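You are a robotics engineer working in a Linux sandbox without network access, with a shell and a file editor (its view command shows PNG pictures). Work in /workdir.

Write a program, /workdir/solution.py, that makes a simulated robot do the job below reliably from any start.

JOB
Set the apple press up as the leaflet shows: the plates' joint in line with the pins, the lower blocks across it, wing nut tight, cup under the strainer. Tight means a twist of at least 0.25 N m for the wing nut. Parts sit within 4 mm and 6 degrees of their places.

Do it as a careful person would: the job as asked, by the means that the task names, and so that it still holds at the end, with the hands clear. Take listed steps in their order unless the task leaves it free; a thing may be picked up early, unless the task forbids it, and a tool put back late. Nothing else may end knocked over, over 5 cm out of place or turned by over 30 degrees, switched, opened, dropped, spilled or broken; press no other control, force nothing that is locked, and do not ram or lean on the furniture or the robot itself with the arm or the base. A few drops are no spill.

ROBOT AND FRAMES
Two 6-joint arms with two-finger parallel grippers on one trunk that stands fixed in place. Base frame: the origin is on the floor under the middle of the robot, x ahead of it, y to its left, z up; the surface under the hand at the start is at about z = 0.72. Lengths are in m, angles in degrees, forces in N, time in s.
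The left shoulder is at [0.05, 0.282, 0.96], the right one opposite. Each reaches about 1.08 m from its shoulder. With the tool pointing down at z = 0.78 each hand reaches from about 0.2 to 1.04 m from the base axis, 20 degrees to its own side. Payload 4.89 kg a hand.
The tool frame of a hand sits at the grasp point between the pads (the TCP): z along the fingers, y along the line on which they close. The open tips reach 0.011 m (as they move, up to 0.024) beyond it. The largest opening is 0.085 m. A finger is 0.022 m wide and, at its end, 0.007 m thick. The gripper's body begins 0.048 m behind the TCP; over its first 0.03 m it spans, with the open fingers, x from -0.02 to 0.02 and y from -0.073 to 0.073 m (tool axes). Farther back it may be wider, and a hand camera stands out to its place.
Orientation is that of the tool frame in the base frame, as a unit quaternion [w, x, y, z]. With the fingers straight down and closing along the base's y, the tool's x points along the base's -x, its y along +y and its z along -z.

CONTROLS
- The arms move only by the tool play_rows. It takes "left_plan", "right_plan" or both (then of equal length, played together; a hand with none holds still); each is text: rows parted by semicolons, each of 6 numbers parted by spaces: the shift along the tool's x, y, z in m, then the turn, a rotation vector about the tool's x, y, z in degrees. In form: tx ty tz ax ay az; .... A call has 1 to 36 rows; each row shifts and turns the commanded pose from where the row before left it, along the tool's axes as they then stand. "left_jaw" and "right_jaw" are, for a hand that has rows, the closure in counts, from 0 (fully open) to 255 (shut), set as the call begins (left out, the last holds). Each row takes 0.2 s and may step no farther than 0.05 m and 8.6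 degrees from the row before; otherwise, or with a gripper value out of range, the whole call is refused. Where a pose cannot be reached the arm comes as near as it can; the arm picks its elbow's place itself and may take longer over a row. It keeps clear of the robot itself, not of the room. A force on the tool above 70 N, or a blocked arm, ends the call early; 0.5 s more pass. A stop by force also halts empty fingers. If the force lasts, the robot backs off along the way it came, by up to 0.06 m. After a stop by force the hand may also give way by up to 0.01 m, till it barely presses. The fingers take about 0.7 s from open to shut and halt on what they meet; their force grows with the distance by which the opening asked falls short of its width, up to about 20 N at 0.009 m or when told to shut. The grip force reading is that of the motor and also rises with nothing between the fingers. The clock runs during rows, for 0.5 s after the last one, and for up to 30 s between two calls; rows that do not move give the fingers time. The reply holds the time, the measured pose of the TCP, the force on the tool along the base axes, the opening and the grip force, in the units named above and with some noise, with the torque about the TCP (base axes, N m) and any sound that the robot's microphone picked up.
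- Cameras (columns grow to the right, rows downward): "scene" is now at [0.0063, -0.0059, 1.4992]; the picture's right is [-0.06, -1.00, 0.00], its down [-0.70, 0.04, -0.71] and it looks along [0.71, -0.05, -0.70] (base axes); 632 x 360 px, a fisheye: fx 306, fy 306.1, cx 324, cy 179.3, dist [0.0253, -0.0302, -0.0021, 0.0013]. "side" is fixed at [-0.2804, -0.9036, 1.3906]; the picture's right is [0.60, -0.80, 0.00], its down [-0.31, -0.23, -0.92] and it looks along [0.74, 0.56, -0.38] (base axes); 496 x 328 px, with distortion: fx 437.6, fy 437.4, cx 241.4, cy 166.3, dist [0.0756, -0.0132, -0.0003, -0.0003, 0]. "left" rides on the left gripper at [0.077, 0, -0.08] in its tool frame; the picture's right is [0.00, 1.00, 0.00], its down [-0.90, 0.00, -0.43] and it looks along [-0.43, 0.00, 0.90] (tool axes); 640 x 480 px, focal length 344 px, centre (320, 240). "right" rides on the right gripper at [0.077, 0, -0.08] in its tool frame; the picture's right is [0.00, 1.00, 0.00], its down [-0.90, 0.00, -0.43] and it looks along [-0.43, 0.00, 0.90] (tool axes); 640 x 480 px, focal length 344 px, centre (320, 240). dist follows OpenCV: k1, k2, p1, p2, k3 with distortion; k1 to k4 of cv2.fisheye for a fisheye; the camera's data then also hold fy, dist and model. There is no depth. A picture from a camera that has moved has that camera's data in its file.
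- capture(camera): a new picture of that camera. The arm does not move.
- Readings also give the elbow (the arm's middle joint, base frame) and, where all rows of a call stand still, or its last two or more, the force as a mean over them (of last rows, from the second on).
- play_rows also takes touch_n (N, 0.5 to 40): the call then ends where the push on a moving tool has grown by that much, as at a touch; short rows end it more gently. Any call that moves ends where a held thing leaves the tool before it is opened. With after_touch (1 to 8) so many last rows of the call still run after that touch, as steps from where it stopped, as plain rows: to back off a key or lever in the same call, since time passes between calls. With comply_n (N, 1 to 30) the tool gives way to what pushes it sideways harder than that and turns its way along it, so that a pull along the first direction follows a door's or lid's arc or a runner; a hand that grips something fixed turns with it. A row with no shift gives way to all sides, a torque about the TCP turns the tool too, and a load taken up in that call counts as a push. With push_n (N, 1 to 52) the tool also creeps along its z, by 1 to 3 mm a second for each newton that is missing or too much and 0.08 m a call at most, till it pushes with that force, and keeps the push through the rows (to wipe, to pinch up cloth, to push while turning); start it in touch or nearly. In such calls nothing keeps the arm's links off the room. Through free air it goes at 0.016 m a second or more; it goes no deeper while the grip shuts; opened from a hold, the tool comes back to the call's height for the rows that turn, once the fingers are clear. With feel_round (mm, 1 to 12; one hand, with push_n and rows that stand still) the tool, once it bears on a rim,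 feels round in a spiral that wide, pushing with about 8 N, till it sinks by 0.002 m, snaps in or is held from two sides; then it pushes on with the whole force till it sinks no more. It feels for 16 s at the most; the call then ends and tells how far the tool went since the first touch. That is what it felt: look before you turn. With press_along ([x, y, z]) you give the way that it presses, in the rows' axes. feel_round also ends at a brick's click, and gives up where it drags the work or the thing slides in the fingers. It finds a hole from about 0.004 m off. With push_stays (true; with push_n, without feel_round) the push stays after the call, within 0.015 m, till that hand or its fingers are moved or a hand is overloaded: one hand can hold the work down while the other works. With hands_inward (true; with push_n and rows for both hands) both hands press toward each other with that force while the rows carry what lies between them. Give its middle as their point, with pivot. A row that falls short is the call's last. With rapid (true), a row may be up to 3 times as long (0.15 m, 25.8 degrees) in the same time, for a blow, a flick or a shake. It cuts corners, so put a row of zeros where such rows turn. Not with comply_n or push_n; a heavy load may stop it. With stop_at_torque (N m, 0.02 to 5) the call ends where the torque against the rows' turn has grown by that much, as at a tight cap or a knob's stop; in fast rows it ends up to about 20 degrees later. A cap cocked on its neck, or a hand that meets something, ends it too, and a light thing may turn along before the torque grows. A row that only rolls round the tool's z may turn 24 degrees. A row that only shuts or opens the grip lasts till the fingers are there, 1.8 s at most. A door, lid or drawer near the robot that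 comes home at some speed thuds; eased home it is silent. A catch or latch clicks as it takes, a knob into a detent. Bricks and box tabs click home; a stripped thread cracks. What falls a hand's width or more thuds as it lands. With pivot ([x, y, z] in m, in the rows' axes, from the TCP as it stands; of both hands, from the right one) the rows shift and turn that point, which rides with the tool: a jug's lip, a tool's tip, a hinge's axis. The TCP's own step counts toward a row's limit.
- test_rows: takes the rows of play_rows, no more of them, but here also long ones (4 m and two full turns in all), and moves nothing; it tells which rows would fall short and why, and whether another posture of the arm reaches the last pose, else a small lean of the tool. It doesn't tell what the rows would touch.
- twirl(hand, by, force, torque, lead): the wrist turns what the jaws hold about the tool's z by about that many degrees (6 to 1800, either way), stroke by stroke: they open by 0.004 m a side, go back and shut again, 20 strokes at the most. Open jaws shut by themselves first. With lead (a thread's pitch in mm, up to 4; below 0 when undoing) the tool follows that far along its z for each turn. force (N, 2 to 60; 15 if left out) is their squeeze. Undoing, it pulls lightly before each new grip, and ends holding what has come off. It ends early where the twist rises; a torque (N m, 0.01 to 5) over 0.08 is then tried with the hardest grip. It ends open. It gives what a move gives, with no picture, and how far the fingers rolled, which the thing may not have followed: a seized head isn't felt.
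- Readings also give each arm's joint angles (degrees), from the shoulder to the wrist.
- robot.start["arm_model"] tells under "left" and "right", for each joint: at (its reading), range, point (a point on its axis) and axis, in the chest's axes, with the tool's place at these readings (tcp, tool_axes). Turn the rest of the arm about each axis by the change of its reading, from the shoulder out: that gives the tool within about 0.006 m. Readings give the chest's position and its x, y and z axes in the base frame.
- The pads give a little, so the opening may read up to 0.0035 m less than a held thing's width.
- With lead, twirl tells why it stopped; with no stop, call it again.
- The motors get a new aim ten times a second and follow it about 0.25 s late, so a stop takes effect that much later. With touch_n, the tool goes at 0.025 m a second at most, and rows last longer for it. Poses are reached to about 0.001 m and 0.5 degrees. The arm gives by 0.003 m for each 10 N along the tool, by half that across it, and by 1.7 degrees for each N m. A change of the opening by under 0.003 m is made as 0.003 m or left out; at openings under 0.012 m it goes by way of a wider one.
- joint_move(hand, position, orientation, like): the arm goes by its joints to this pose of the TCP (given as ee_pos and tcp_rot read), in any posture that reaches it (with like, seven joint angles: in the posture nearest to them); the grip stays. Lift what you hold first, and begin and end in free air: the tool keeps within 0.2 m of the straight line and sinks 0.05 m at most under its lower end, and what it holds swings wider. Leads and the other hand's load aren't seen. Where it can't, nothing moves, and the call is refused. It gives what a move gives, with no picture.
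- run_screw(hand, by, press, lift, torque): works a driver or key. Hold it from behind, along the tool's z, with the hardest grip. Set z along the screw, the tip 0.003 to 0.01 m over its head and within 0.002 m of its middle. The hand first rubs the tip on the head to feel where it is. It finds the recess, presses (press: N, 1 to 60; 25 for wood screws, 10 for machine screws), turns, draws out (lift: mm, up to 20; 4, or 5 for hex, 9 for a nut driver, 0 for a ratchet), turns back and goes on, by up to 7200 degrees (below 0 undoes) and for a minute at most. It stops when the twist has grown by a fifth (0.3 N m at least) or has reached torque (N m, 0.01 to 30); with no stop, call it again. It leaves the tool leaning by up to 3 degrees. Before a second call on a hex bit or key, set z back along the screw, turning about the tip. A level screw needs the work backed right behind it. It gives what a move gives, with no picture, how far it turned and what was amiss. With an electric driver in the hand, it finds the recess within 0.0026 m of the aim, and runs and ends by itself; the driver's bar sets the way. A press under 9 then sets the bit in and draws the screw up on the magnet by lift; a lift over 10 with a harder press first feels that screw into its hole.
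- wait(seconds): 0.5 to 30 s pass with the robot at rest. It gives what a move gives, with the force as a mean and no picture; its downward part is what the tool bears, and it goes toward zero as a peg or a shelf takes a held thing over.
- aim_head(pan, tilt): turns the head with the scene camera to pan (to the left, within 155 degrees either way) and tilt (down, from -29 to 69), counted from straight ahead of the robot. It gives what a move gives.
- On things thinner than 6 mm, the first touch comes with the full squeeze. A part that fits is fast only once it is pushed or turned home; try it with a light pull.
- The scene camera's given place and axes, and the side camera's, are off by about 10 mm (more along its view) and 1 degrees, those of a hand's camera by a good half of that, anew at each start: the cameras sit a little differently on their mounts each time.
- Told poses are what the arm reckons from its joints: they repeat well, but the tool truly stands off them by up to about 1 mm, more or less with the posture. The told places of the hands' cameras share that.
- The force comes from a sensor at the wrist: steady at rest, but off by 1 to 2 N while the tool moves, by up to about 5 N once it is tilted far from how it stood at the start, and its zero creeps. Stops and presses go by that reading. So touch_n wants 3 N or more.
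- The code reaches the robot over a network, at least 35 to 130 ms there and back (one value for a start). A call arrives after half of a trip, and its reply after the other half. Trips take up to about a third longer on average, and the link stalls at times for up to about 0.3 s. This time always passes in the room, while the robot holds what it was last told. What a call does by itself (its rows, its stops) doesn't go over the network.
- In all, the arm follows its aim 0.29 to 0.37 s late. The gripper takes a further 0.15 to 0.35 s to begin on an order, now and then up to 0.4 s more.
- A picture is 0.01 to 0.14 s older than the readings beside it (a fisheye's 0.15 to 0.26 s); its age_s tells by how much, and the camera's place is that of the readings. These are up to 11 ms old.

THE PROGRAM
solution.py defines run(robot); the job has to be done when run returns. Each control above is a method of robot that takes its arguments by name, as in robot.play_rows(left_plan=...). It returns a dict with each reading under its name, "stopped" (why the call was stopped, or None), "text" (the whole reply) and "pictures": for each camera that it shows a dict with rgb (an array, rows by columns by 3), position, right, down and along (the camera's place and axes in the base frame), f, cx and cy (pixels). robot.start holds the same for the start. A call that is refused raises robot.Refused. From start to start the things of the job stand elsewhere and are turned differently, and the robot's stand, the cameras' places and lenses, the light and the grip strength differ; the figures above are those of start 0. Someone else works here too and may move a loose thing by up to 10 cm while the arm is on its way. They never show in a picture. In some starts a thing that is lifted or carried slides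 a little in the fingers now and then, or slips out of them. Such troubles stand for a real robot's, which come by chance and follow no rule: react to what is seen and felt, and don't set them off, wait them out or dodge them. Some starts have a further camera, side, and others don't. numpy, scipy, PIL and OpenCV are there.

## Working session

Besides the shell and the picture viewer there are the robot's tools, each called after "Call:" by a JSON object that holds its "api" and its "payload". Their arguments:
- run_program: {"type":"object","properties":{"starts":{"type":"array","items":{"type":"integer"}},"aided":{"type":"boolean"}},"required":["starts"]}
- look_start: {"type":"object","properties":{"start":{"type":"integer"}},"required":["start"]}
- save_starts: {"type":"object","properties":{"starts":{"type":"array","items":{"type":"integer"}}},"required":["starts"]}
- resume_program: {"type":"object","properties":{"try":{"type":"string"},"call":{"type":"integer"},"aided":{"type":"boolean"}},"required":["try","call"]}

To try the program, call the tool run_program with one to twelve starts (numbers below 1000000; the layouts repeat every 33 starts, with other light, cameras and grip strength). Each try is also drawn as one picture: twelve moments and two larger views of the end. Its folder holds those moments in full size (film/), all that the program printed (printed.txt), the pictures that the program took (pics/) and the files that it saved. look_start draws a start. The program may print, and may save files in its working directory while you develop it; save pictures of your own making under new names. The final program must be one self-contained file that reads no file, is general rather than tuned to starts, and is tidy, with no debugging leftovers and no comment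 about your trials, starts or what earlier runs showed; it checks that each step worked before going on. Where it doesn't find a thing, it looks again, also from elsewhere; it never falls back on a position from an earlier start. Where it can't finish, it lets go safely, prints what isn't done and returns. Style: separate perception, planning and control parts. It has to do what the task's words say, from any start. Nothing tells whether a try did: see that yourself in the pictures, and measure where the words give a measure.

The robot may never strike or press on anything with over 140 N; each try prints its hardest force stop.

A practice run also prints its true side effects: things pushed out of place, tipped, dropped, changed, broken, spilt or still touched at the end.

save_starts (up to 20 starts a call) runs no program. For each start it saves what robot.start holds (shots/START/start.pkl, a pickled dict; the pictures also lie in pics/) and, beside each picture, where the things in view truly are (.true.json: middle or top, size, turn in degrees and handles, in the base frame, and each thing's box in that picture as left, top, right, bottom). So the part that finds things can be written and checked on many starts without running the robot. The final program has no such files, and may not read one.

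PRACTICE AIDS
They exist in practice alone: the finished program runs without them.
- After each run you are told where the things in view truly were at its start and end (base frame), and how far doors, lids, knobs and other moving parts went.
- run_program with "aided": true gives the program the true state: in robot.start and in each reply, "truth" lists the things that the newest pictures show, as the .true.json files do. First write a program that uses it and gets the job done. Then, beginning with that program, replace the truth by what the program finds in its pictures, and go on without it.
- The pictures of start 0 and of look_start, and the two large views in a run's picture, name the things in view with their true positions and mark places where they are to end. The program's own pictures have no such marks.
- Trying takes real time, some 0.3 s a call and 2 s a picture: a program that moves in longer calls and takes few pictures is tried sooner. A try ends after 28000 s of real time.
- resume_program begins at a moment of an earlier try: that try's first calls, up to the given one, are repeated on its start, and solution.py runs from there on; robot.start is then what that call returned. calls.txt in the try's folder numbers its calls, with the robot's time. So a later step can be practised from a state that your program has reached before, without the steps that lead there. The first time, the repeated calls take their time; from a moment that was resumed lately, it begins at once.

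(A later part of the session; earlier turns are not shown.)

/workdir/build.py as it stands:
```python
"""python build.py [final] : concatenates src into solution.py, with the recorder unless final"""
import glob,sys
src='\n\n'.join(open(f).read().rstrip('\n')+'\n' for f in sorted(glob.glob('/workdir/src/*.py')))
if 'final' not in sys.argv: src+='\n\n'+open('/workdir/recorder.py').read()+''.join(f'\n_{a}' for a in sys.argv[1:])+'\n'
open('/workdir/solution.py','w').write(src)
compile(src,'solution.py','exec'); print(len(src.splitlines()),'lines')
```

```bash
cd /workdir && python build.py final && wc -l solution.py && sed -n 1,420p solution.py
```

```text
2685 lines
2685 solution.py
"""Sets up the apple press with two arms.

Sections: geometry, models of the things, perception, planning, control, the job.
Lengths are in metres, angles in degrees, poses are 4x4 matrices in the base frame.
"""
import itertools
from contextlib import suppress
from dataclasses import dataclass, field, replace
from functools import cache, cached_property

import cv2
import numpy as np
from scipy.ndimage import distance_transform_edt
from scipy.spatial.transform import Rotation

# =============================================================================
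# Geometry
# =============================================================================


def turn(vector):
    """The rotation matrix of a rotation vector in degrees."""
    return cv2.Rodrigues(np.radians(np.asarray(vector, float)))[0]


def turn_of(matrix):
    """The rotation vector, in degrees, of a rotation matrix or a pose."""
    return Rotation.from_matrix(matrix[:3, :3]).as_rotvec(degrees=True)


def pose(place=(0, 0, 0), rotation=(0, 0, 0)):
    """A pose from a place and a rotation matrix or rotation vector."""
    result = np.eye(4)
    result[:3, :3] = rotation if np.ndim(rotation) == 2 else turn(rotation)
    result[:3, 3] = place
    return result


def upright(x=0.0, y=0.0, z=0.0, yaw=0.0):
    return pose((x, y, z), (0, 0, yaw))


def inverse(a):
    return pose(-a[:3, :3].T @ a[:3, 3], a[:3, :3].T)


def carry(a, points):
    """Points of frame a, told in the frame in which a is given."""
    return np.asarray(points, float) @ a[:3, :3].T + a[:3, 3]


def shifted(a, x=0.0, y=0.0, z=0.0):
    """Pose a, moved along the base axes."""
    return pose(a[:3, 3] + (x, y, z), a[:3, :3])


def at_height(a, z):
    return shifted(a, z=z - a[2, 3])


def yaw_of(a):
    return float(np.degrees(np.arctan2(a[1, 0], a[0, 0])))


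def lean_of(a):
    """The angle between the z axis of a pose and the vertical."""
    return float(np.degrees(np.arccos(np.clip(a[2, 2], -1, 1))))


def wrapped(angle, period=360.0):
    return (angle + period / 2) % period - period / 2


def heading(angle):
    return np.stack([np.cos(np.radians(angle)), np.sin(np.radians(angle))], -1)


def bearing(vector):
    return np.degrees(np.arctan2(vector[..., 1], vector[..., 0]))


def length(vector):
    return float(np.linalg.norm(vector))


def unit(vectors):
    return vectors / np.maximum(np.linalg.norm(vectors, axis=-1, keepdims=True), 1e-12)


def apart(a, b):
    """The level distance between two poses."""
    return length(a[:2, 3] - b[:2, 3])


def blend(a, b, share):
    return pose(a[:3, 3] + share * (b[:3, 3] - a[:3, 3]),
                a[:3, :3] @ turn(share * turn_of(inverse(a) @ b)))


def line_edge(a, b, spacing):
    """Sample points and tangents of a straight edge."""
    a, b = np.asarray(a, float), np.asarray(b, float)
    count = max(1, round(length(b - a) / spacing))
    shares = (np.arange(count)[:, None] + 0.5) / count
    return a + shares * (b - a), np.tile(unit(b - a), (count, 1))


def circle_edge(at, radius, z, spacing):
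    count = max(16, round(2 * np.pi * radius / spacing))
    angle = np.arange(count) * 2 * np.pi / count
    cos, sin, zero = np.cos(angle), np.sin(angle), np.zeros(count)
    return np.c_[at[0] + radius * cos, at[1] + radius * sin, zero + z], np.c_[-sin, cos, zero]


def slab_span(start, step, low, high):
    """Where rays are between two values of one coordinate."""
    step = np.where(np.abs(step) < 1e-9, 1e-9, step)
    a, b = (low - start) / step, (high - start) / step
    return np.minimum(a, b), np.maximum(a, b)


def circle_span(start, rays, radius):
    """Where rays are inside an endless upright cylinder."""
    a = np.maximum(rays[:, 0] ** 2 + rays[:, 1] ** 2, 1e-12)
    b = rays[:, :2] @ start
    square = b * b - a * (start @ start - radius ** 2)
    root = np.sqrt(np.maximum(square, 0))
    return np.where(square > 0, (-b - root) / a, np.inf), np.where(square > 0, (root - b) / a, -np.inf)


def polygon_span(start, rays, corners):
    """Where rays are inside an endless upright prism on a convex, anticlockwise polygon."""
    sides = np.roll(corners, -1, 0) - corners
    normals = np.c_[sides[:, 1], -sides[:, 0]]
    rate = rays[:, :2] @ normals.T
    rate = np.where(np.abs(rate) < 1e-14, 1e-14, rate)
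    reach = ((corners - start) * normals).sum(1) / rate
    return np.where(rate < 0, reach, -np.inf).max(1), np.where(rate > 0, reach, np.inf).min(1)


def first_hit(outer, slab, hollow=None):
    """Where rays first meet what is within two spans and outside a third."""
    enter, leave = np.maximum(outer[0], slab[0]), np.minimum(outer[1], slab[1])
    if hollow is not None:
        enter = np.where((enter >= hollow[0]) & (enter <= hollow[1]), hollow[1], enter)
    return np.where((enter < leave) & (enter > 0), enter, np.inf)


def extruded_distance(level, z, low, high):
    rise = np.maximum(low - z, z - high)
    return np.hypot(np.maximum(level, 0), np.maximum(rise, 0)) + np.minimum(np.maximum(level, rise), 0)


class Round:
    """An upright cylinder, with a bore if hole is given. A spacing of 0 hides its edges from fits.

    Only a roomy bore counts as free space. A seamless one shows its flanks but no rims.
    """

    def __init__(self, paint, radius, low, high, hole=0.0, at=(0, 0), spacing=0.003, roomy=False, seamless=False):
        self.paint, self.radius, self.low, self.high, self.hole = paint, radius, low, high, hole
        self.at, self.spacing, self.roomy = np.array(at, float), spacing, roomy
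        self.hull = self.at + radius * heading(np.arange(0, 360, 22.5))
        self.rims = [circle_edge(at, r, z, spacing) for r in (radius, hole) for z in (high, low)
                     if r and spacing and not seamless and (z == high or high - low > 0.001)]

    def edges(self, eye):
        """The rims, and the flanks as they show from an eye."""
        toward = eye[:2] - self.at
        if not self.spacing or self.high - self.low < 0.004 or length(toward) <= self.radius:
            return self.rims
        spread = np.degrees(np.arccos(self.radius / length(toward)))
        flanks = [self.at + self.radius * heading(bearing(toward) + s * spread) for s in (1, -1)]
        return self.rims + [line_edge((*p, self.low), (*p, self.high), self.spacing) for p in flanks]

    def hit(self, eye, rays):
        start = eye[:2] - self.at
        return first_hit(circle_span(start, rays, self.radius - 5e-5),
                         slab_span(eye[2], rays[:, 2], self.low, self.high),
                         circle_span(start, rays, self.hole) if self.hole else None)

    def distance(self, points):
        out = np.hypot(points[:, 0] - self.at[0], points[:, 1] - self.at[1])
        level = np.maximum(out - self.radius, self.hole - out) if self.roomy else out - self.radius
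        return extruded_distance(level, points[:, 2], self.low, self.high)


class Prism:
    """An upright prism on an anticlockwise polygon; notch is a convex cut out of its hull."""

    def __init__(self, paint, corners, low, high, notch=None, spacing=0.003):
        self.paint, self.low, self.high = paint, low, high
        self.corners = np.array(corners, float)
        self.hull = self.corners[cv2.convexHull(self.corners.astype(np.float32), returnPoints=False)[:, 0]]
        self.notch = None if notch is None else np.array(notch, float)
        self.rims = []
        if spacing:
            before, after = np.roll(self.corners, 1, 0), np.roll(self.corners, -1, 0)
            for a, b, c in zip(before, self.corners, after):
                self.rims += [line_edge((*b, z), (*c, z), spacing) for z in (high, low)]
                if unit(b - a) @ unit(c - b) < 0.7:
                    self.rims.append(line_edge((*b, low), (*b, high), spacing))

    def edges(self, eye):
        return self.rims

    def hit(self, eye, rays):
        return first_hit(polygon_span(eye[:2], rays, self.hull),
                         slab_span(eye[2], rays[:, 2], self.low, self.high),
                         None if self.notch is None else polygon_span(eye[:2], rays, self.notch))

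    def distance(self, points):
        sides = np.roll(self.hull, -1, 0) - self.hull
        normals = unit(np.c_[sides[:, 1], -sides[:, 0]])
        level = (points[:, :2] @ normals.T - (self.hull * normals).sum(1)).max(1)
        return extruded_distance(level, points[:, 2], self.low, self.high)


def rectangle(x0, x1, y0, y1):
    return [(x0, y0), (x1, y0), (x1, y1), (x0, y1)]


def box(paint, x, y, z, spacing=0.003):
    return Prism(paint, rectangle(*x, *y), *z, spacing=spacing)


def corners_of(shape):
    """Points on the upper and lower rims of all solids of a shape."""
    return np.vstack([np.c_[solid.hull, np.full(len(solid.hull), z)]
                      for solid in shape for z in (solid.low, solid.high)])


def outline_of(shape):
    """The corners of a shape, and points along its straight edges and up its long shafts."""
    edges = [points[::3] for solid in shape if isinstance(solid, Prism) for points, _ in solid.rims]
    shafts = [(*corner, z) for solid in shape if solid.high - solid.low > 0.04
              for corner in solid.hull[::4] for z in np.arange(solid.low, solid.high, 0.006)]
    return np.vstack([corners_of(shape), *edges, *shafts])


def middle_of(shape):
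    corners = corners_of(shape)
    return (corners.min(0) + corners.max(0)) / 2


def distance_to(body, points):
    """How far points are from a body, which is a shape and its pose; below 0 inside it."""
    shape, at = body
    local = carry(inverse(at), points)
    return np.min([solid.distance(local) for solid in shape], axis=0)


def lattice(*axes):
    """All combinations of values from some lists, one to a row."""
    return np.array(list(itertools.product(*axes)), float)


# =============================================================================
# Models of the things, each in its own frame with z = 0 at its foot
# =============================================================================

PAINTS = {  # colours as shares of the table's; None where they cannot be foretold
    "table": (1.0, 1.0, 1.0), "red": (0.67, 0.22, 0.2), "iron": (0.17, 0.17, 0.18),
    "oak": (0.67, 0.49, 0.33), "stave": (0.67, 0.49, 0.33), "beech": (0.78, 0.61, 0.39), "walnut": (0.42, 0.3, 0.22),
    "green": (0.42, 0.58, 0.46), "pulp": (0.72, 0.54, 0.26),
    "ink": (0.3, 0.22, 0.15), "pad": (0.55, 0.56, 0.62), "rubber": (0.2, 0.2, 0.2),
    "brass": None, "steel": None, "mesh": None, "enamel": None, "paper": None, "print": None, "unknown": None,
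}

LUG_OFFSET, RING_OFFSET, SCREW_TOP, THREAD_PITCH = 0.086, 0.143, 0.2485, 0.002
BOARD = [box("stave", (-0.110, 0.200), (-0.105, 0.105), (0, 0.010), 0.006),
         Round("ink", 0.0328, 0.010, 0.0105, 0.0312, (RING_OFFSET, 0), 0.005)]
FRAME = [
    *[Round("red", 0.009, 0.010, 0.087, at=0.096 * heading(a), spacing=0) for a in (60, 180, 300)],
    Round("red", 0.104, 0.0885, 0.1015, 0.100, spacing=0.006),
    Round("red", 0.101, 0.0865, 0.0905, spacing=0),
    box("red", (0.100, 0.120), (-0.013, 0.013), (0.0765, 0.0985), 0),
    Round("red", 0.024, 0.0755, 0.0805, 0.018, (RING_OFFSET, 0)),
    Round("stave", 0.0754, 0.0905, 0.1645, 0.067, spacing=0, roomy=True),
    Round("iron", 0.077, 0.1445, 0.1565, 0.0754, spacing=0.006, roomy=True),
    Round("iron", 0.077, 0.1055, 0.1175, 0.0754, spacing=0.006),
    Round("pulp", 0.067, 0.0905, 0.145, spacing=0),
    Round("steel", 0.0078, 0.145, 0.2435, spacing=0.004),
    Round("steel", 0.005, 0.2435, SCREW_TOP, spacing=0),
    *[Round("iron", 0.0073, z, z + 0.012, 0.004, (s * LUG_OFFSET, 0), 0.002, roomy=True)
      for s in (1, -1) for z in (0.1055, 0.1445)],
]
PRESS = BOARD + FRAME  # on the screw's axis, x toward the ring

STAND = [Prism("paper", [(-0.097, 0), (0.097, 0), (0.06, 0.268), (0.057, 0.268)], -0.216, 0.216, spacing=0)]
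DRAWINGS = [box("print", (x0 / 1000, x1 / 1000), (y0 / 1000, y1 / 1000), (0, 0.002), 0) for x0, x1, y0, y1 in (
    (-195, -115, 200, 255), (-85, -20, 200, 240), (15, 80, 200, 245), (120, 190, 190, 240),
    (-185, -120, 100, 150), (-85, -20, 100, 145), (20, 85, 100, 130), (125, 185, 100, 145),
    (-203, -125, 10, 70), (-100, -35, 15, 65), (20, 85, 20, 75), (108, 200, 15, 77))]


def leaflet_bodies(at):
    """The leaflet on its stand: x along its lower edge, y away from the reader."""
    return [(STAND, at @ pose(rotation=np.array([[0, 0, 1.0], [1, 0, 0], [0, 1, 0]]))),
            (DRAWINGS, at @ pose((0, -0.097, 0), (60, 0, 0)))]


KNOB_OFFSET = 0.038
HALF_DISC = [0.064 * heading(a) for a in np.linspace(0.9, 179.1, 25)]
SHAPES = {
    "pin": [Round("brass", 0.0069, 0.0517, 0.0656, spacing=0.0015),
            Round("steel", 0.003, 0.0012, 0.0515, spacing=0.002)],
    "holder": [box("walnut", (-0.045, 0.045), (-0.020, 0.020), (0, 0.034))],
    "plate": [Prism("beech", [*HALF_DISC, (-0.010, 0.001), (-0.010, 0.010), (0.010, 0.010), (0.010, 0.001)],
                    0, 0.014, rectangle(-0.010, 0.010, -0.010, 0.010)),
              Round("walnut", 0.007, 0.014, 0.0316, at=(0, KNOB_OFFSET), spacing=0.002)],
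    "block": [box("oak", (-0.0447, 0.0447), (-0.0107, 0.0107), (0, 0.0217))],
    "disc": [Round("iron", 0.045, 0, 0.006, 0.009), Round("iron", 0.019, 0.006, 0.018, 0.009, spacing=0.002)],
    "washer": [Round("brass", 0.017, 0, 0.0089, 0.0088, spacing=0.0015)],
    "nut": [Round("red", 0.016, 0, 0.024, 0.0075, spacing=0.002),
            box("red", (0.015, 0.0395), (-0.004, 0.004), (0.0085, 0.029), 0.002),
            box("red", (-0.0395, -0.015), (-0.004, 0.004), (0.0085, 0.029), 0.002)],
    "strainer": [Round("mesh", 0.0165, 0.02, 0.0208, spacing=0.002), Round("steel", 0.0215, 0.0122, 0.021, 0.0165),
                 Round("mesh", 0.0135, 0, 0.02, spacing=0.004)],
    "cup": [Round("green", 0.0273, 0.0474, 0.0483, 0.0256, spacing=0.002),
            *[Round("enamel", 0.0245 + 0.07 * z, z, z + 0.009, 0.0232 + 0.07 * z, seamless=True)
              for z in np.arange(0.0024, 0.04, 0.009)],
            Round("enamel", 0.024, 0.0005, 0.0009)],
}
COUNTS = {"holder": 1, "plate": 2, "block": 4, "disc": 1, "nut": 1, "cup": 1, "washer": 1, "pin": 2, "strainer": 1}
PERIODS = {"holder": 180, "plate": 360, "block": 180, "nut": 180}  # the turn after which a thing looks the same


@dataclass(eq=False)
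class Rest:
    """A way in which a thing rests on a level surface."""
    at: np.ndarray
    period: float  # the turn after which it looks the same; 0 for any
    paint: str  # what tells it from above

    @classmethod
    def tipped(cls, kind, rotation, period=360, paint=None):
        """The rest of a thing that is so turned, with its middle over the origin."""
        shape, at = SHAPES[kind], pose(rotation=rotation)
        x, y, _ = carry(at, middle_of(shape))
        return cls(shifted(at, -x, -y, -carry(at, corners_of(shape))[:, 2].min()), period, paint or shape[0].paint)


UPRIGHT = {kind: Rest(upright(z=0.004 if kind == "pin" else 0), PERIODS.get(kind, 0), shape[0].paint)
           for kind, shape in SHAPES.items()}
OVERTURNED = {  # how else a thing may rest after a fall
    "pin": [Rest.tipped("pin", (0, 85, 0))],
    "block": [Rest.tipped("block", (0, 90, 0), 90)],
    "nut": [*(Rest.tipped("nut", turn((90, 0, 0)) @ turn((0, 0, roll))) for roll in (18, -18)),
            Rest.tipped("nut", (152, 0, 0)), Rest.tipped("nut", (180, 0, 0), 180)],
    "strainer": [Rest.tipped("strainer", (0, 57, 0)), Rest.tipped("strainer", (0, 180, 0), 0)],
    "cup": [Rest.tipped("cup", (0, 85.5, 0), paint="enamel"), Rest.tipped("cup", (0, 180, 0), 0, "enamel")],
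}

WIDEST = 0.085  # the largest opening of a hand


def tip_reach(gap):
    """How far the finger tips stand out beyond the TCP at an opening."""
    return float(np.sqrt(0.05715 ** 2 - (gap / 2 - 0.0051) ** 2) - 0.0322)


PAD_FACE = [(-0.011, -0.0375), (0.011, -0.0375), (0.011, -0.003), (0.009, 0), (-0.009, 0), (-0.011, -0.003)]
PAD = [Prism("rubber", PAD_FACE, 0, 0.0015, spacing=0.002), Prism("pad", PAD_FACE, 0.0015, 0.007, spacing=0.002)]
FINGER_BACK = [box("unknown", (-0.008, 0.008), (-0.040, -0.004), (0.007, 0.017), 0),
               box("unknown", (-0.016, 0.016), (-0.070, -0.036), (0.003, 0.022), 0),
               box("unknown", (-0.022, 0.022), (-0.110, -0.046), (0.018, 0.060), 0),
               box("unknown", (-0.022, 0.022), (-0.110, -0.060), (-0.012, 0.018), 0)]


def finger_poses(tool, gap):
    """The frames of both fingers: at the tip, y along the finger, z outward from the pad's face."""
    return [tool @ pose((0, s * (gap / 2 + 0.0003), tip_reach(gap)), [[-s, 0, 0], [0, 0, s], [0, 1, 0]])
            for s in (1, -1)]


def finger_bodies(tool, gap):
    return [(shape, at) for at in finger_poses(tool, gap) for shape in (PAD, FINGER_BACK)]


# =============================================================================
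# Perception: fitting models to the edges in a picture
# =============================================================================

CAMERA_IN_TOOL = pose((0.077, 0, -0.08), np.array([[0, -0.90229, -0.43113], [1, 0, 0], [0, -0.43113, 0.90229]]))
PAINT_NAMES = list(PAINTS)
PAINT_COLOURS = np.array([PAINTS[name] or (np.nan,) * 3 for name in PAINT_NAMES])
UNKNOWN = PAINT_NAMES.index("unknown")


def mount_pose(values):
    """A camera's offset from its told place, from millimetres and degrees."""
    return pose(np.asarray(values[:3]) / 1000, values[3:6])


@dataclass
class Lens:
    """What has been learnt about a camera."""
    mount: np.ndarray = field(default_factory=lambda: np.eye(4))  # its offset from its told place
    drift: np.ndarray = field(default_factory=lambda: np.eye(4))  # takes its arm's reckoning to that of the other arm
    white: np.ndarray = None  # the table's colour in its pictures


class View:
    """A picture with its camera. gap is the opening of the hand that carries the camera, if one does."""

    def __init__(self, picture, lens, gap=None):
        self.lens, self.gap = lens, gap
        axes = Rotation.from_matrix(np.c_[picture["right"], picture["down"], picture["along"]]).as_matrix()
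        self.given = pose(picture["position"], axes)
        self.focal, self.middle = picture["f"], np.array([picture["cx"], picture["cy"]]) - 0.5
        self.rgb = picture["rgb"]
        if picture.get("model") == "fisheye":
            fisheye = self.matrix
            self.middle = np.array([450.0, 250.0])
            self.rgb = cv2.fisheye.undistortImage(self.rgb, fisheye, np.array(picture["dist"]), Knew=self.matrix,
                                                  new_size=(900, 500))
        self.size = np.array(self.rgb.shape[1::-1])

    @property
```

Call:
{"api": "run_program", "payload": {"starts": [127,128,129,130,131,132,133,134,135,136,137,138]}}

```text
start 127: the program ran to its end; ended at 897 s after 430 calls; force stops 0; side effects: none; picture: runs/042_start127/film.png
truly, at the start (base frame, m): basket pin middle [0.589, 0.192, 0.757], turned -106.0 degrees; basket pin middle [0.635, 0.179, 0.757], turned -106.0 degrees; half plate middle [0.955, 0.136, 0.736], turned 72.0 degrees; half plate middle [0.787, 0.121, 0.736], turned 8.0 degrees; oak block middle [0.579, -0.231, 0.731], turned 39.0 degrees; oak block middle [0.687, -0.632, 0.731], turned 144.0 degrees; oak block middle [0.801, -0.366, 0.731], turned 159.0 degrees; oak block middle [0.694, -0.324, 0.731], turned -128.0 degrees; iron pressure disc middle [0.965, 0.312, 0.729], turned 160.0 degrees; brass washer middle [0.903, -0.414, 0.724], turned 82.0 degrees; little strainer middle [0.646, -0.478, 0.73], turned 173.0 degrees; green enamel cup middle [0.791, -0.478, 0.744], turned 127.0 degrees; wing nut middle [0.91, -0.21, 0.735], turned 80.0 degrees; pin holder middle [0.612, 0.185, 0.737], turned -16.0 degrees
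truly, at the end (base frame, m): basket pin middle [0.787, -0.141, 0.858], turned -28.0 degrees; basket pin middle [0.787, 0.031, 0.858], turned -155.0 degrees; half plate middle [0.755, -0.055, 0.881], turned 90.0 degrees; half plate middle [0.82, -0.054, 0.881], turned -90.0 degrees; oak block middle [0.754, -0.054, 0.912], turned 90.0 degrees; oak block middle [0.787, -0.089, 0.89], turned 180.0 degrees; oak block middle [0.787, -0.022, 0.89], turned 180.0 degrees; oak block middle [0.82, -0.054, 0.912], turned -90.0 degrees; iron pressure disc middle [0.788, -0.055, 0.932], turned 113.0 degrees; brass washer middle [0.787, -0.054, 0.945], turned 126.0 degrees; little strainer middle [0.788, -0.197, 0.799], turned -141.0 degrees; green enamel cup middle [0.787, -0.198, 0.756], turned 173.0 degrees; wing nut middle [0.787, -0.055, 0.965], turned 56.0 degrees
The press is set up.

start 128: the program ran to its end; ended at 1655 s after 665 calls; force stops 0; side effects: none; picture: runs/042_start128/film.png
truly, at the start (base frame, m): basket pin middle [0.695, 0.336, 0.757], turned -111.0 degrees; basket pin middle [0.739, 0.318, 0.757], turned -111.0 degrees; half plate middle [0.82, 0.112, 0.736], turned -7.0 degrees; half plate middle [0.714, 0.219, 0.736], turned 21.0 degrees; oak block middle [0.789, -0.347, 0.731], turned 76.0 degrees; oak block middle [1.019, -0.578, 0.731], turned -180.0 degrees; oak block middle [0.881, -0.356, 0.731], turned -144.0 degrees; oak block middle [0.796, -0.612, 0.731], turned 159.0 degrees; iron pressure disc middle [0.969, 0.207, 0.729], turned 156.0 degrees; brass washer middle [0.678, -0.559, 0.724], turned -82.0 degrees; little strainer middle [0.816, -0.453, 0.73], turned 171.0 degrees; green enamel cup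 middle [0.635, -0.227, 0.744], turned -12.0 degrees; wing nut middle [0.913, -0.481, 0.735], turned -133.0 degrees
truly, at the end (base frame, m): basket pin middle [0.837, -0.141, 0.858], turned -155.0 degrees; basket pin middle [0.837, 0.031, 0.858], turned 118.0 degrees; half plate middle [0.87, -0.054, 0.881], turned -90.0 degrees; half plate middle [0.803, -0.056, 0.881], turned 90.0 degrees; oak block middle [0.87, -0.055, 0.912], turned 90.0 degrees; oak block middle [0.836, -0.022, 0.89], turned -180.0 degrees; oak block middle [0.804, -0.055, 0.912], turned -90.0 degrees; oak block middle [0.837, -0.087, 0.89], turned -180.0 degrees; iron pressure disc middle [0.836, -0.055, 0.932], turned 126.0 degrees; brass washer middle [0.837, -0.054, 0.945], turned -36.0 degrees; little strainer middle [0.836, -0.198, 0.799], turned -144.0 degrees; green enamel cup middle [0.837, -0.197, 0.756], turned 18.0 degrees; wing nut middle [0.837, -0.055, 0.965], turned -148.0 degrees
Trying again: the part has slipped out of the fingers.
Trying again: the pin was not in the fingers.
Trying again: something has been put beside the pin.
Trying again: the part has slipped out of the fingers.
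Trying again: the part has slipped out of the fingers.
Trying again: the plate was not in the fingers.
Trying again: the part has slipped out of the fingers.
Trying again: the part has slipped out of the fingers.
The press is set up.

start 129: the program ran to its end; ended at 938 s after 473 calls; force stops 0; side effects: none; picture: runs/042_start129/film.png
truly, at the start (base frame, m): basket pin middle [0.661, 0.392, 0.757], turned -99.0 degrees; basket pin middle [0.708, 0.385, 0.757], turned -99.0 degrees; half plate middle [0.784, 0.261, 0.736], turned 15.0 degrees; half plate middle [0.922, 0.372, 0.736], turned 168.0 degrees; oak block middle [0.862, -0.544, 0.731], turned 164.0 degrees; oak block middle [0.608, -0.452, 0.731], turned 178.0 degrees; oak block middle [0.945, -0.395, 0.731], turned 148.0 degrees; oak block middle [0.663, -0.236, 0.731], turned 98.0 degrees; iron pressure disc middle [1.012, 0.159, 0.729], turned -18.0 degrees; brass washer middle [0.592, -0.29, 0.724], turned -19.0 degrees; little strainer middle [0.573, -0.133, 0.73], turned 4.0 degrees; green enamel cup middle [0.808, -0.283, 0.744], turned 115.0 degrees; wing nut middle [0.595, -0.029, 0.735], turned 34.0 degrees
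truly, at the end (base frame, m): basket pin middle [0.787, -0.041, 0.858], turned -173.0 degrees; basket pin middle [0.787, 0.131, 0.858], turned -172.0 degrees; half plate middle [0.755, 0.045, 0.881], turned 90.0 degrees; half plate middle [0.819, 0.045, 0.881], turned -90.0 degrees; oak block middle [0.787, 0.012, 0.89], turned 179.0 degrees; oak block middle [0.753, 0.045, 0.912], turned -90.0 degrees; oak block middle [0.786, 0.078, 0.89], turned -180.0 degrees; oak block middle [0.82, 0.044, 0.912], turned 90.0 degrees; iron pressure disc middle [0.786, 0.045, 0.932], turned -3.0 degrees; brass washer middle [0.787, 0.045, 0.945], turned -4.0 degrees; little strainer middle [0.787, -0.099, 0.799], turned 78.0 degrees; green enamel cup middle [0.787, -0.098, 0.756], turned 147.0 degrees; wing nut middle [0.787, 0.045, 0.965], turned -14.0 degrees
The press is set up.

start 130: the program ran to its end; ended at 981 s after 462 calls; force stops 0; side effects: none; picture: runs/042_start130/film.png
truly, at the start (base frame, m): basket pin middle [0.833, 0.31, 0.757], turned -84.0 degrees; basket pin middle [0.881, 0.314, 0.757], turned -84.0 degrees; half plate middle [0.657, 0.266, 0.736], turned -107.0 degrees; half plate middle [0.997, 0.208, 0.736], turned 174.0 degrees; oak block middle [0.865, -0.507, 0.731], turned 103.0 degrees; oak block middle [0.764, -0.28, 0.731], turned 166.0 degrees; oak block middle [0.746, -0.577, 0.731], turned -13.0 degrees; oak block middle [0.717, -0.405, 0.731], turned -133.0 degrees; iron pressure disc middle [1.042, 0.334, 0.729], turned -142.0 degrees; brass washer middle [0.62, -0.181, 0.724], turned 17.0 degrees; little strainer middle [0.859, -0.4, 0.73], turned 41.0 degrees; green enamel cup middle [0.588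, -0.252, 0.744], turned 179.0 degrees; wing nut middle [0.6, 0.008, 0.735], turned -104.0 degrees
truly, at the end (base frame, m): basket pin middle [0.787, 0.08, 0.858], turned 149.0 degrees; basket pin middle [0.786, -0.091, 0.858], turned -79.0 degrees; half plate middle [0.754, -0.005, 0.881], turned 90.0 degrees; half plate middle [0.819, -0.005, 0.881], turned -90.0 degrees; oak block middle [0.821, -0.004, 0.912], turned -90.0 degrees; oak block middle [0.787, 0.028, 0.89], turned 180.0 degrees; oak block middle [0.787, -0.038, 0.89], turned 0.0 degrees; oak block middle [0.754, -0.004, 0.912], turned -90.0 degrees; iron pressure disc middle [0.787, -0.004, 0.932], turned -172.0 degrees; brass washer middle [0.788, -0.005, 0.945], turned 51.0 degrees; little strainer middle [0.787, -0.147, 0.799], turned 85.0 degrees; green enamel cup middle [0.787, -0.147, 0.756], turned -166.0 degrees; wing nut middle [0.787, -0.005, 0.965], turned -145.0 degrees
Trying again: the plate was not in the fingers.
The press is set up.

start 131: the program ran to its end; ended at 1085 s after 512 calls; force stops 0; side effects: none; picture: runs/042_start131/film.png
truly, at the start (base frame, m): basket pin middle [0.715, 0.311, 0.757], turned -58.0 degrees; basket pin middle [0.756, 0.337, 0.757], turned -58.0 degrees; half plate middle [0.708, 0.19, 0.736], turned 79.0 degrees; half plate middle [0.909, 0.216, 0.736], turned 42.0 degrees; oak block middle [0.971, -0.408, 0.731], turned -129.0 degrees; oak block middle [0.706, -0.494, 0.731], turned -166.0 degrees; oak block middle [0.67, -0.399, 0.731], turned 74.0 degrees; oak block middle [0.923, -0.641, 0.731], turned 169.0 degrees; iron pressure disc middle [0.92, 0.427, 0.729], turned -9.0 degrees; brass washer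 middle [0.729, -0.261, 0.724], turned -25.0 degrees; little strainer middle [0.921, -0.327, 0.73], turned -95.0 degrees; green enamel cup middle [0.886, -0.242, 0.744], turned 56.0 degrees; wing nut middle [0.799, -0.309, 0.735], turned -69.0 degrees
truly, at the end (base frame, m): basket pin middle [0.837, 0.081, 0.858], turned -172.0 degrees; basket pin middle [0.837, -0.091, 0.858], turned -130.0 degrees; half plate middle [0.805, -0.005, 0.881], turned 90.0 degrees; oak block middle [0.804, -0.004, 0.912], turned -90.0 degrees; oak block middle [0.838, 0.029, 0.89], turned 180.0 degrees; oak block middle [0.87, -0.004, 0.912], turned 90.0 degrees; oak block middle [0.837, -0.037, 0.89], turned 179.0 degrees; iron pressure disc middle [0.838, -0.005, 0.932], turned -73.0 degrees; brass washer middle [0.838, -0.004, 0.945], turned 35.0 degrees; little strainer middle [0.837, -0.147, 0.799], turned -50.0 degrees; green enamel cup middle [0.837, -0.147, 0.756], turned 71.0 degrees; wing nut middle [0.837, -0.005, 0.965], turned 33.0 degrees
Trying again: the part has slipped out of the fingers.
Trying again: the part has slipped out of the fingers.
The press is set up.

start 132: the program ran to its end; ended at 905 s after 435 calls; force stops 0; side effects: none; picture: runs/042_start132/film.png
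truly, at the start (base frame, m): basket pin middle [0.783, 0.406, 0.757], turned -104.0 degrees; basket pin middle [0.83, 0.394, 0.757], turned -104.0 degrees; half plate middle [0.766, 0.18, 0.736], turned 20.0 degrees; half plate middle [0.613, 0.311, 0.736], turned 61.0 degrees; oak block middle [0.844, -0.537, 0.731], turned -167.0 degrees; oak block middle [0.555, -0.504, 0.731], turned 47.0 degrees; oak block middle [0.694, -0.405, 0.731], turned -3.0 degrees; oak block middle [0.579, -0.232, 0.731], turned 24.0 degrees; iron pressure disc middle [0.9, 0.2, 0.729], turned 95.0 degrees; brass washer middle [0.834, -0.405, 0.724], turned 68.0 degrees; little strainer middle [0.912, -0.131, 0.73], turned 156.0 degrees; green enamel cup middle [0.612, -0.146, 0.744], turned -67.0 degrees; wing nut middle [0.61, -0.061, 0.735], turned 19.0 degrees
truly, at the end (base frame, m): basket pin middle [0.787, -0.092, 0.858], turned -120.0 degrees; basket pin middle [0.787, 0.08, 0.858], turned -173.0 degrees; half plate middle [0.82, -0.005, 0.881], turned -90.0 degrees; half plate middle [0.755, -0.005, 0.881], turned 90.0 degrees; oak block middle [0.754, -0.005, 0.912], turned -90.0 degrees; oak block middle [0.82, -0.004, 0.912], turned 90.0 degrees; oak block middle [0.787, -0.038, 0.89], turned 0.0 degrees; oak block middle [0.787, 0.028, 0.89], turned 0.0 degrees; iron pressure disc middle [0.788, -0.005, 0.932], turned 62.0 degrees; brass washer middle [0.787, -0.006, 0.945], turned 112.0 degrees; little strainer middle [0.786, -0.148, 0.799], turned -144.0 degrees; green enamel cup middle [0.787, -0.148, 0.756], turned -52.0 degrees; wing nut middle [0.787, -0.005, 0.965], turned 29.0 degrees
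The press is set up.

start 133: the program ran to its end; ended at 848 s after 424 calls; force stops 0; side effects: none; picture: runs/042_start133/film.png
truly, at the start (base frame, m): basket pin middle [0.546, 0.425, 0.757], turned -111.0 degrees; basket pin middle [0.59, 0.408, 0.757], turned -111.0 degrees; half plate middle [0.655, 0.228, 0.736], turned 6.0 degrees; half plate middle [0.732, 0.364, 0.736], turned 4.0 degrees; oak block middle [0.676, -0.429, 0.731], turned -12.0 degrees; oak block middle [0.452, -0.094, 0.731], turned 102.0 degrees; oak block middle [0.661, -0.521, 0.731], turned 64.0 degrees; oak block middle [0.733, -0.314, 0.731], turned 118.0 degrees; iron pressure disc middle [0.484, 0.302, 0.729], turned -109.0 degrees; brass washer middle [0.686, -0.189, 0.724], turned 84.0 degrees; little strainer middle [0.64, -0.297, 0.73], turned 166.0 degrees; green enamel cup middle [0.52, -0.344, 0.744], turned -136.0 degrees; wing nut middle [0.486, 0.013, 0.735], turned -32.0 degrees; pin holder middle [0.568, 0.417, 0.737], turned -21.0 degrees
truly, at the end (base frame, m): basket pin middle [0.687, -0.041, 0.858], turned 166.0 degrees; basket pin middle [0.687, 0.131, 0.858], turned 138.0 degrees; half plate middle [0.656, 0.046, 0.881], turned 90.0 degrees; half plate middle [0.72, 0.046, 0.881], turned -90.0 degrees; oak block middle [0.689, 0.013, 0.89], turned 0.0 degrees; oak block middle [0.655, 0.046, 0.912], turned 90.0 degrees; oak block middle [0.72, 0.045, 0.912], turned 90.0 degrees; oak block middle [0.688, 0.079, 0.89], turned -180.0 degrees; iron pressure disc middle [0.688, 0.046, 0.932], turned 175.0 degrees; brass washer middle [0.688, 0.046, 0.945], turned 39.0 degrees; little strainer middle [0.688, -0.097, 0.799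], turned -165.0 degrees; green enamel cup middle [0.688, -0.098, 0.756], turned -1.0 degrees; wing nut middle [0.687, 0.045, 0.965], turned 34.0 degrees
The press is set up.

start 134: the program ran to its end; ended at 989 s after 475 calls; force stops 0; side effects: none; picture: runs/042_start134/film.png
truly, at the start (base frame, m): basket pin middle [0.564, 0.315, 0.757], turned -82.0 degrees; basket pin middle [0.612, 0.322, 0.757], turned -82.0 degrees; half plate middle [0.888, -0.004, 0.736], turned 143.0 degrees; half plate middle [0.588, 0.162, 0.736], turned 12.0 degrees; oak block middle [0.725, -0.338, 0.731], turned 168.0 degrees; oak block middle [0.588, -0.537, 0.731], turned 133.0 degrees; oak block middle [0.71, -0.251, 0.731], turned 134.0 degrees; oak block middle [0.594, -0.326, 0.731], turned -171.0 degrees; iron pressure disc middle [0.839, 0.46, 0.729], turned 145.0 degrees; brass washer middle [0.65, -0.45, 0.724], turned -97.0 degrees; little strainer middle [0.718, -0.492, 0.73], turned 171.0 degrees; green enamel cup middle [0.548, -0.441, 0.744], turned 102.0 degrees; wing nut middle [0.836, -0.354, 0.735], turned -97.0 degrees
truly, at the end (base frame, m): basket pin middle [0.737, 0.081, 0.858], turned 145.0 degrees; basket pin middle [0.737, -0.091, 0.858], turned -151.0 degrees; half plate middle [0.77, -0.005, 0.881], turned -90.0 degrees; half plate middle [0.705, -0.006, 0.881], turned 90.0 degrees; oak block middle [0.737, -0.038, 0.89], turned 180.0 degrees; oak block middle [0.703, -0.005, 0.912], turned -90.0 degrees; oak block middle [0.77, -0.004, 0.912], turned -90.0 degrees; oak block middle [0.737, 0.028, 0.89], turned 180.0 degrees; iron pressure disc middle [0.736, -0.004, 0.932], turned 113.0 degrees;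 brass washer middle [0.736, -0.005, 0.945], turned -39.0 degrees; little strainer middle [0.737, -0.148, 0.799], turned -143.0 degrees; green enamel cup middle [0.737, -0.147, 0.756], turned -137.0 degrees; wing nut middle [0.737, -0.005, 0.965], turned -150.0 degrees
Trying again: the part has slipped out of the fingers.
The press is set up.

start 135: the program ran to its end; ended at 984 s after 464 calls; force stops 0; side effects: none; picture: runs/042_start135/film.png
truly, at the start (base frame, m): basket pin middle [0.78, 0.241, 0.757], turned -83.0 degrees; basket pin middle [0.828, 0.247, 0.757], turned -83.0 degrees; half plate middle [0.785, 0.165, 0.736], turned 2.0 degrees; half plate middle [0.612, 0.07, 0.736], turned -74.0 degrees; oak block middle [0.555, -0.407, 0.731], turned 105.0 degrees; oak block middle [0.931, -0.555, 0.731], turned 128.0 degrees; oak block middle [0.885, -0.3, 0.731], turned 6.0 degrees; oak block middle [0.746, -0.376, 0.731], turned -113.0 degrees; iron pressure disc middle [0.989, 0.399, 0.729], turned -6.0 degrees; brass washer middle [0.668, -0.069, 0.724], turned -120.0 degrees; little strainer middle [0.822, -0.417, 0.73], turned 21.0 degrees; green enamel cup middle [0.645, -0.165, 0.744], turned 176.0 degrees; wing nut middle [0.632, -0.341, 0.735], turned 47.0 degrees
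truly, at the end (base frame, m): basket pin middle [0.837, 0.081, 0.858], turned 159.0 degrees; basket pin middle [0.837, -0.091, 0.858], turned -82.0 degrees; half plate middle [0.806, -0.005, 0.881], turned 90.0 degrees; half plate middle [0.87, -0.005, 0.881], turned -90.0 degrees; oak block middle [0.804, -0.004, 0.912], turned -89.0 degrees; oak block middle [0.839, -0.037, 0.89], turned 180.0 degrees; oak block middle [0.838, 0.029, 0.89], turned 0.0 degrees; oak block middle [0.87, -0.004, 0.912], turned -90.0 degrees; iron pressure disc middle [0.838, -0.006, 0.932], turned -37.0 degrees; brass washer middle [0.837, -0.004, 0.945], turned -143.0 degrees; little strainer middle [0.837, -0.148, 0.799], turned 67.0 degrees; green enamel cup middle [0.837, -0.147, 0.756], turned -154.0 degrees; wing nut middle [0.837, -0.005, 0.965], turned 31.0 degrees
Trying again: the plate was not in the fingers.
Trying again: the part has slipped out of the fingers.
The press is set up.

start 136: the program ran to its end; ended at 1147 s after 521 calls; force stops 0; side effects: none; picture: runs/042_start136/film.png
truly, at the start (base frame, m): basket pin middle [0.723, 0.264, 0.757], turned -108.0 degrees; basket pin middle [0.769, 0.249, 0.757], turned -108.0 degrees; half plate middle [0.968, 0.405, 0.736], turned -50.0 degrees; half plate middle [0.929, 0.063, 0.736], turned -68.0 degrees; oak block middle [0.599, -0.595, 0.731], turned 59.0 degrees; oak block middle [0.865, -0.366, 0.731], turned 55.0 degrees; oak block middle [0.753, -0.261, 0.731], turned 63.0 degrees; oak block middle [0.738, -0.427, 0.731], turned -82.0 degrees; iron pressure disc middle [0.512, 0.27, 0.729], turned -71.0 degrees; brass washer middle [0.72, -0.556, 0.724], turned -122.0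 degrees; little strainer middle [0.63, -0.454, 0.73], turned -94.0 degrees; green enamel cup middle [0.541, -0.134, 0.744], turned 22.0 degrees; wing nut middle [0.615, -0.271, 0.735], turned 32.0 degrees; pin holder middle [0.746, 0.257, 0.737], turned -18.0 degrees
truly, at the end (base frame, m): basket pin middle [0.737, -0.091, 0.858], turned -172.0 degrees; basket pin middle [0.737, 0.081, 0.858], turned 173.0 degrees; half plate middle [0.705, -0.005, 0.881], turned 90.0 degrees; half plate middle [0.77, -0.006, 0.881], turned -91.0 degrees; oak block middle [0.77, -0.004, 0.912], turned 91.0 degrees; oak block middle [0.704, -0.005, 0.912], turned 91.0 degrees; oak block middle [0.736, 0.028, 0.89], turned 0.0 degrees; oak block middle [0.738, -0.037, 0.89], turned 0.0 degrees; iron pressure disc middle [0.738, -0.004, 0.932], turned -157.0 degrees; brass washer middle [0.737, -0.004, 0.945], turned -109.0 degrees; little strainer middle [0.737, -0.147, 0.799], turned -48.0 degrees; green enamel cup middle [0.737, -0.148, 0.756], turned 67.0 degrees; wing nut middle [0.737, -0.005, 0.965], turned 34.0 degrees
Trying again: the part has slipped out of the fingers.
Trying again: the part has slipped out of the fingers.
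Trying again: the part has slipped out of the fingers.
Trying again: the part has slipped out of the fingers.
The press is set up.

start 137: the program ran to its end; ended at 1007 s after 494 calls; force stops 0; side effects: none; picture: runs/042_start137/film.png
truly, at the start (base frame, m): basket pin middle [0.813, 0.275, 0.757], turned -82.0 degrees; basket pin middle [0.86, 0.281, 0.757], turned -82.0 degrees; half plate middle [0.993, 0.19, 0.736], turned 12.0 degrees; half plate middle [0.739, 0.175, 0.736], turned -91.0 degrees; oak block middle [0.769, -0.631, 0.731], turned -85.0 degrees; oak block middle [0.664, -0.514, 0.731], turned -61.0 degrees; oak block middle [0.633, -0.186, 0.731], turned -174.0 degrees; oak block middle [0.688, -0.328, 0.731], turned -43.0 degrees; iron pressure disc middle [0.755, 0.41, 0.729], turned 123.0 degrees; brass washer middle [0.837, -0.491, 0.724], turned 168.0 degrees; little strainer middle [0.948, -0.493, 0.73], turned 164.0 degrees; green enamel cup middle [0.863, -0.396, 0.744], turned 69.0 degrees; wing nut middle [0.701, -0.11, 0.735], turned 11.0 degrees
truly, at the end (base frame, m): basket pin middle [0.887, 0.031, 0.858], turned -113.0 degrees; basket pin middle [0.887, -0.141, 0.858], turned -85.0 degrees; half plate middle [0.92, -0.054, 0.881], turned -89.0 degrees; half plate middle [0.855, -0.055, 0.881], turned 90.0 degrees; oak block middle [0.92, -0.055, 0.912], turned 90.0 degrees; oak block middle [0.855, -0.056, 0.912], turned 90.0 degrees; oak block middle [0.888, -0.089, 0.89], turned 180.0 degrees; oak block middle [0.888, -0.023, 0.89], turned 0.0 degrees; iron pressure disc middle [0.887, -0.054, 0.932], turned 77.0 degrees; brass washer middle [0.888, -0.055, 0.945], turned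 -161.0 degrees; little strainer middle [0.888, -0.198, 0.799], turned -136.0 degrees; green enamel cup middle [0.886, -0.199, 0.756], turned 113.0 degrees; wing nut middle [0.887, -0.055, 0.965], turned 26.0 degrees
Trying again: the plate was not in the fingers.
The press is set up.

start 138: the program ran to its end; ended at 1040 s after 489 calls; force stops 0; side effects: none; picture: runs/042_start138/film.png
truly, at the start (base frame, m): basket pin middle [0.786, 0.477, 0.757], turned -72.0 degrees; basket pin middle [0.832, 0.492, 0.757], turned -72.0 degrees; half plate middle [0.966, 0.271, 0.736], turned 22.0 degrees; half plate middle [0.533, 0.261, 0.736], turned -156.0 degrees; oak block middle [0.745, -0.248, 0.731], turned 72.0 degrees; oak block middle [0.619, -0.443, 0.731], turned -97.0 degrees; oak block middle [0.643, -0.257, 0.731], turned 127.0 degrees; oak block middle [0.514, -0.027, 0.731], turned 167.0 degrees; iron pressure disc middle [0.755, 0.647, 0.729], turned 0.0 degrees; brass washer middle [0.896, 0.098, 0.724], turned 144.0 degrees; little strainer middle [0.858, -0.308, 0.73], turned 148.0 degrees; green enamel cup middle [0.498, -0.199, 0.744], turned 139.0 degrees; wing nut middle [0.845, -0.202, 0.735], turned 75.0 degrees; pin holder middle [0.809, 0.485, 0.737], turned 18.0 degrees
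truly, at the end (base frame, m): half plate middle [0.705, 0.145, 0.881], turned 90.0 degrees; half plate middle [0.77, 0.146, 0.881], turned -90.0 degrees; oak block middle [0.705, 0.146, 0.912], turned 90.0 degrees; oak block middle [0.771, 0.146, 0.912], turned -90.0 degrees; oak block middle [0.738, 0.178, 0.89], turned 180.0 degrees; oak block middle [0.737, 0.113, 0.89], turned 180.0 degrees; iron pressure disc middle [0.738, 0.144, 0.932], turned -67.0 degrees; brass washer middle [0.738, 0.145, 0.945], turned 5.0 degrees; little strainer middle [0.737, 0.003, 0.799], turned -167.0 degrees; green enamel cup middle [0.738, 0.004, 0.756], turned -116.0 degrees; wing nut middle [0.737, 0.145, 0.965], turned 29.0 degrees
Trying again: the block was not in the fingers.
Trying again: the part has slipped out of the fingers.
Trying again: the part has slipped out of the fingers.
The press is set up.
```

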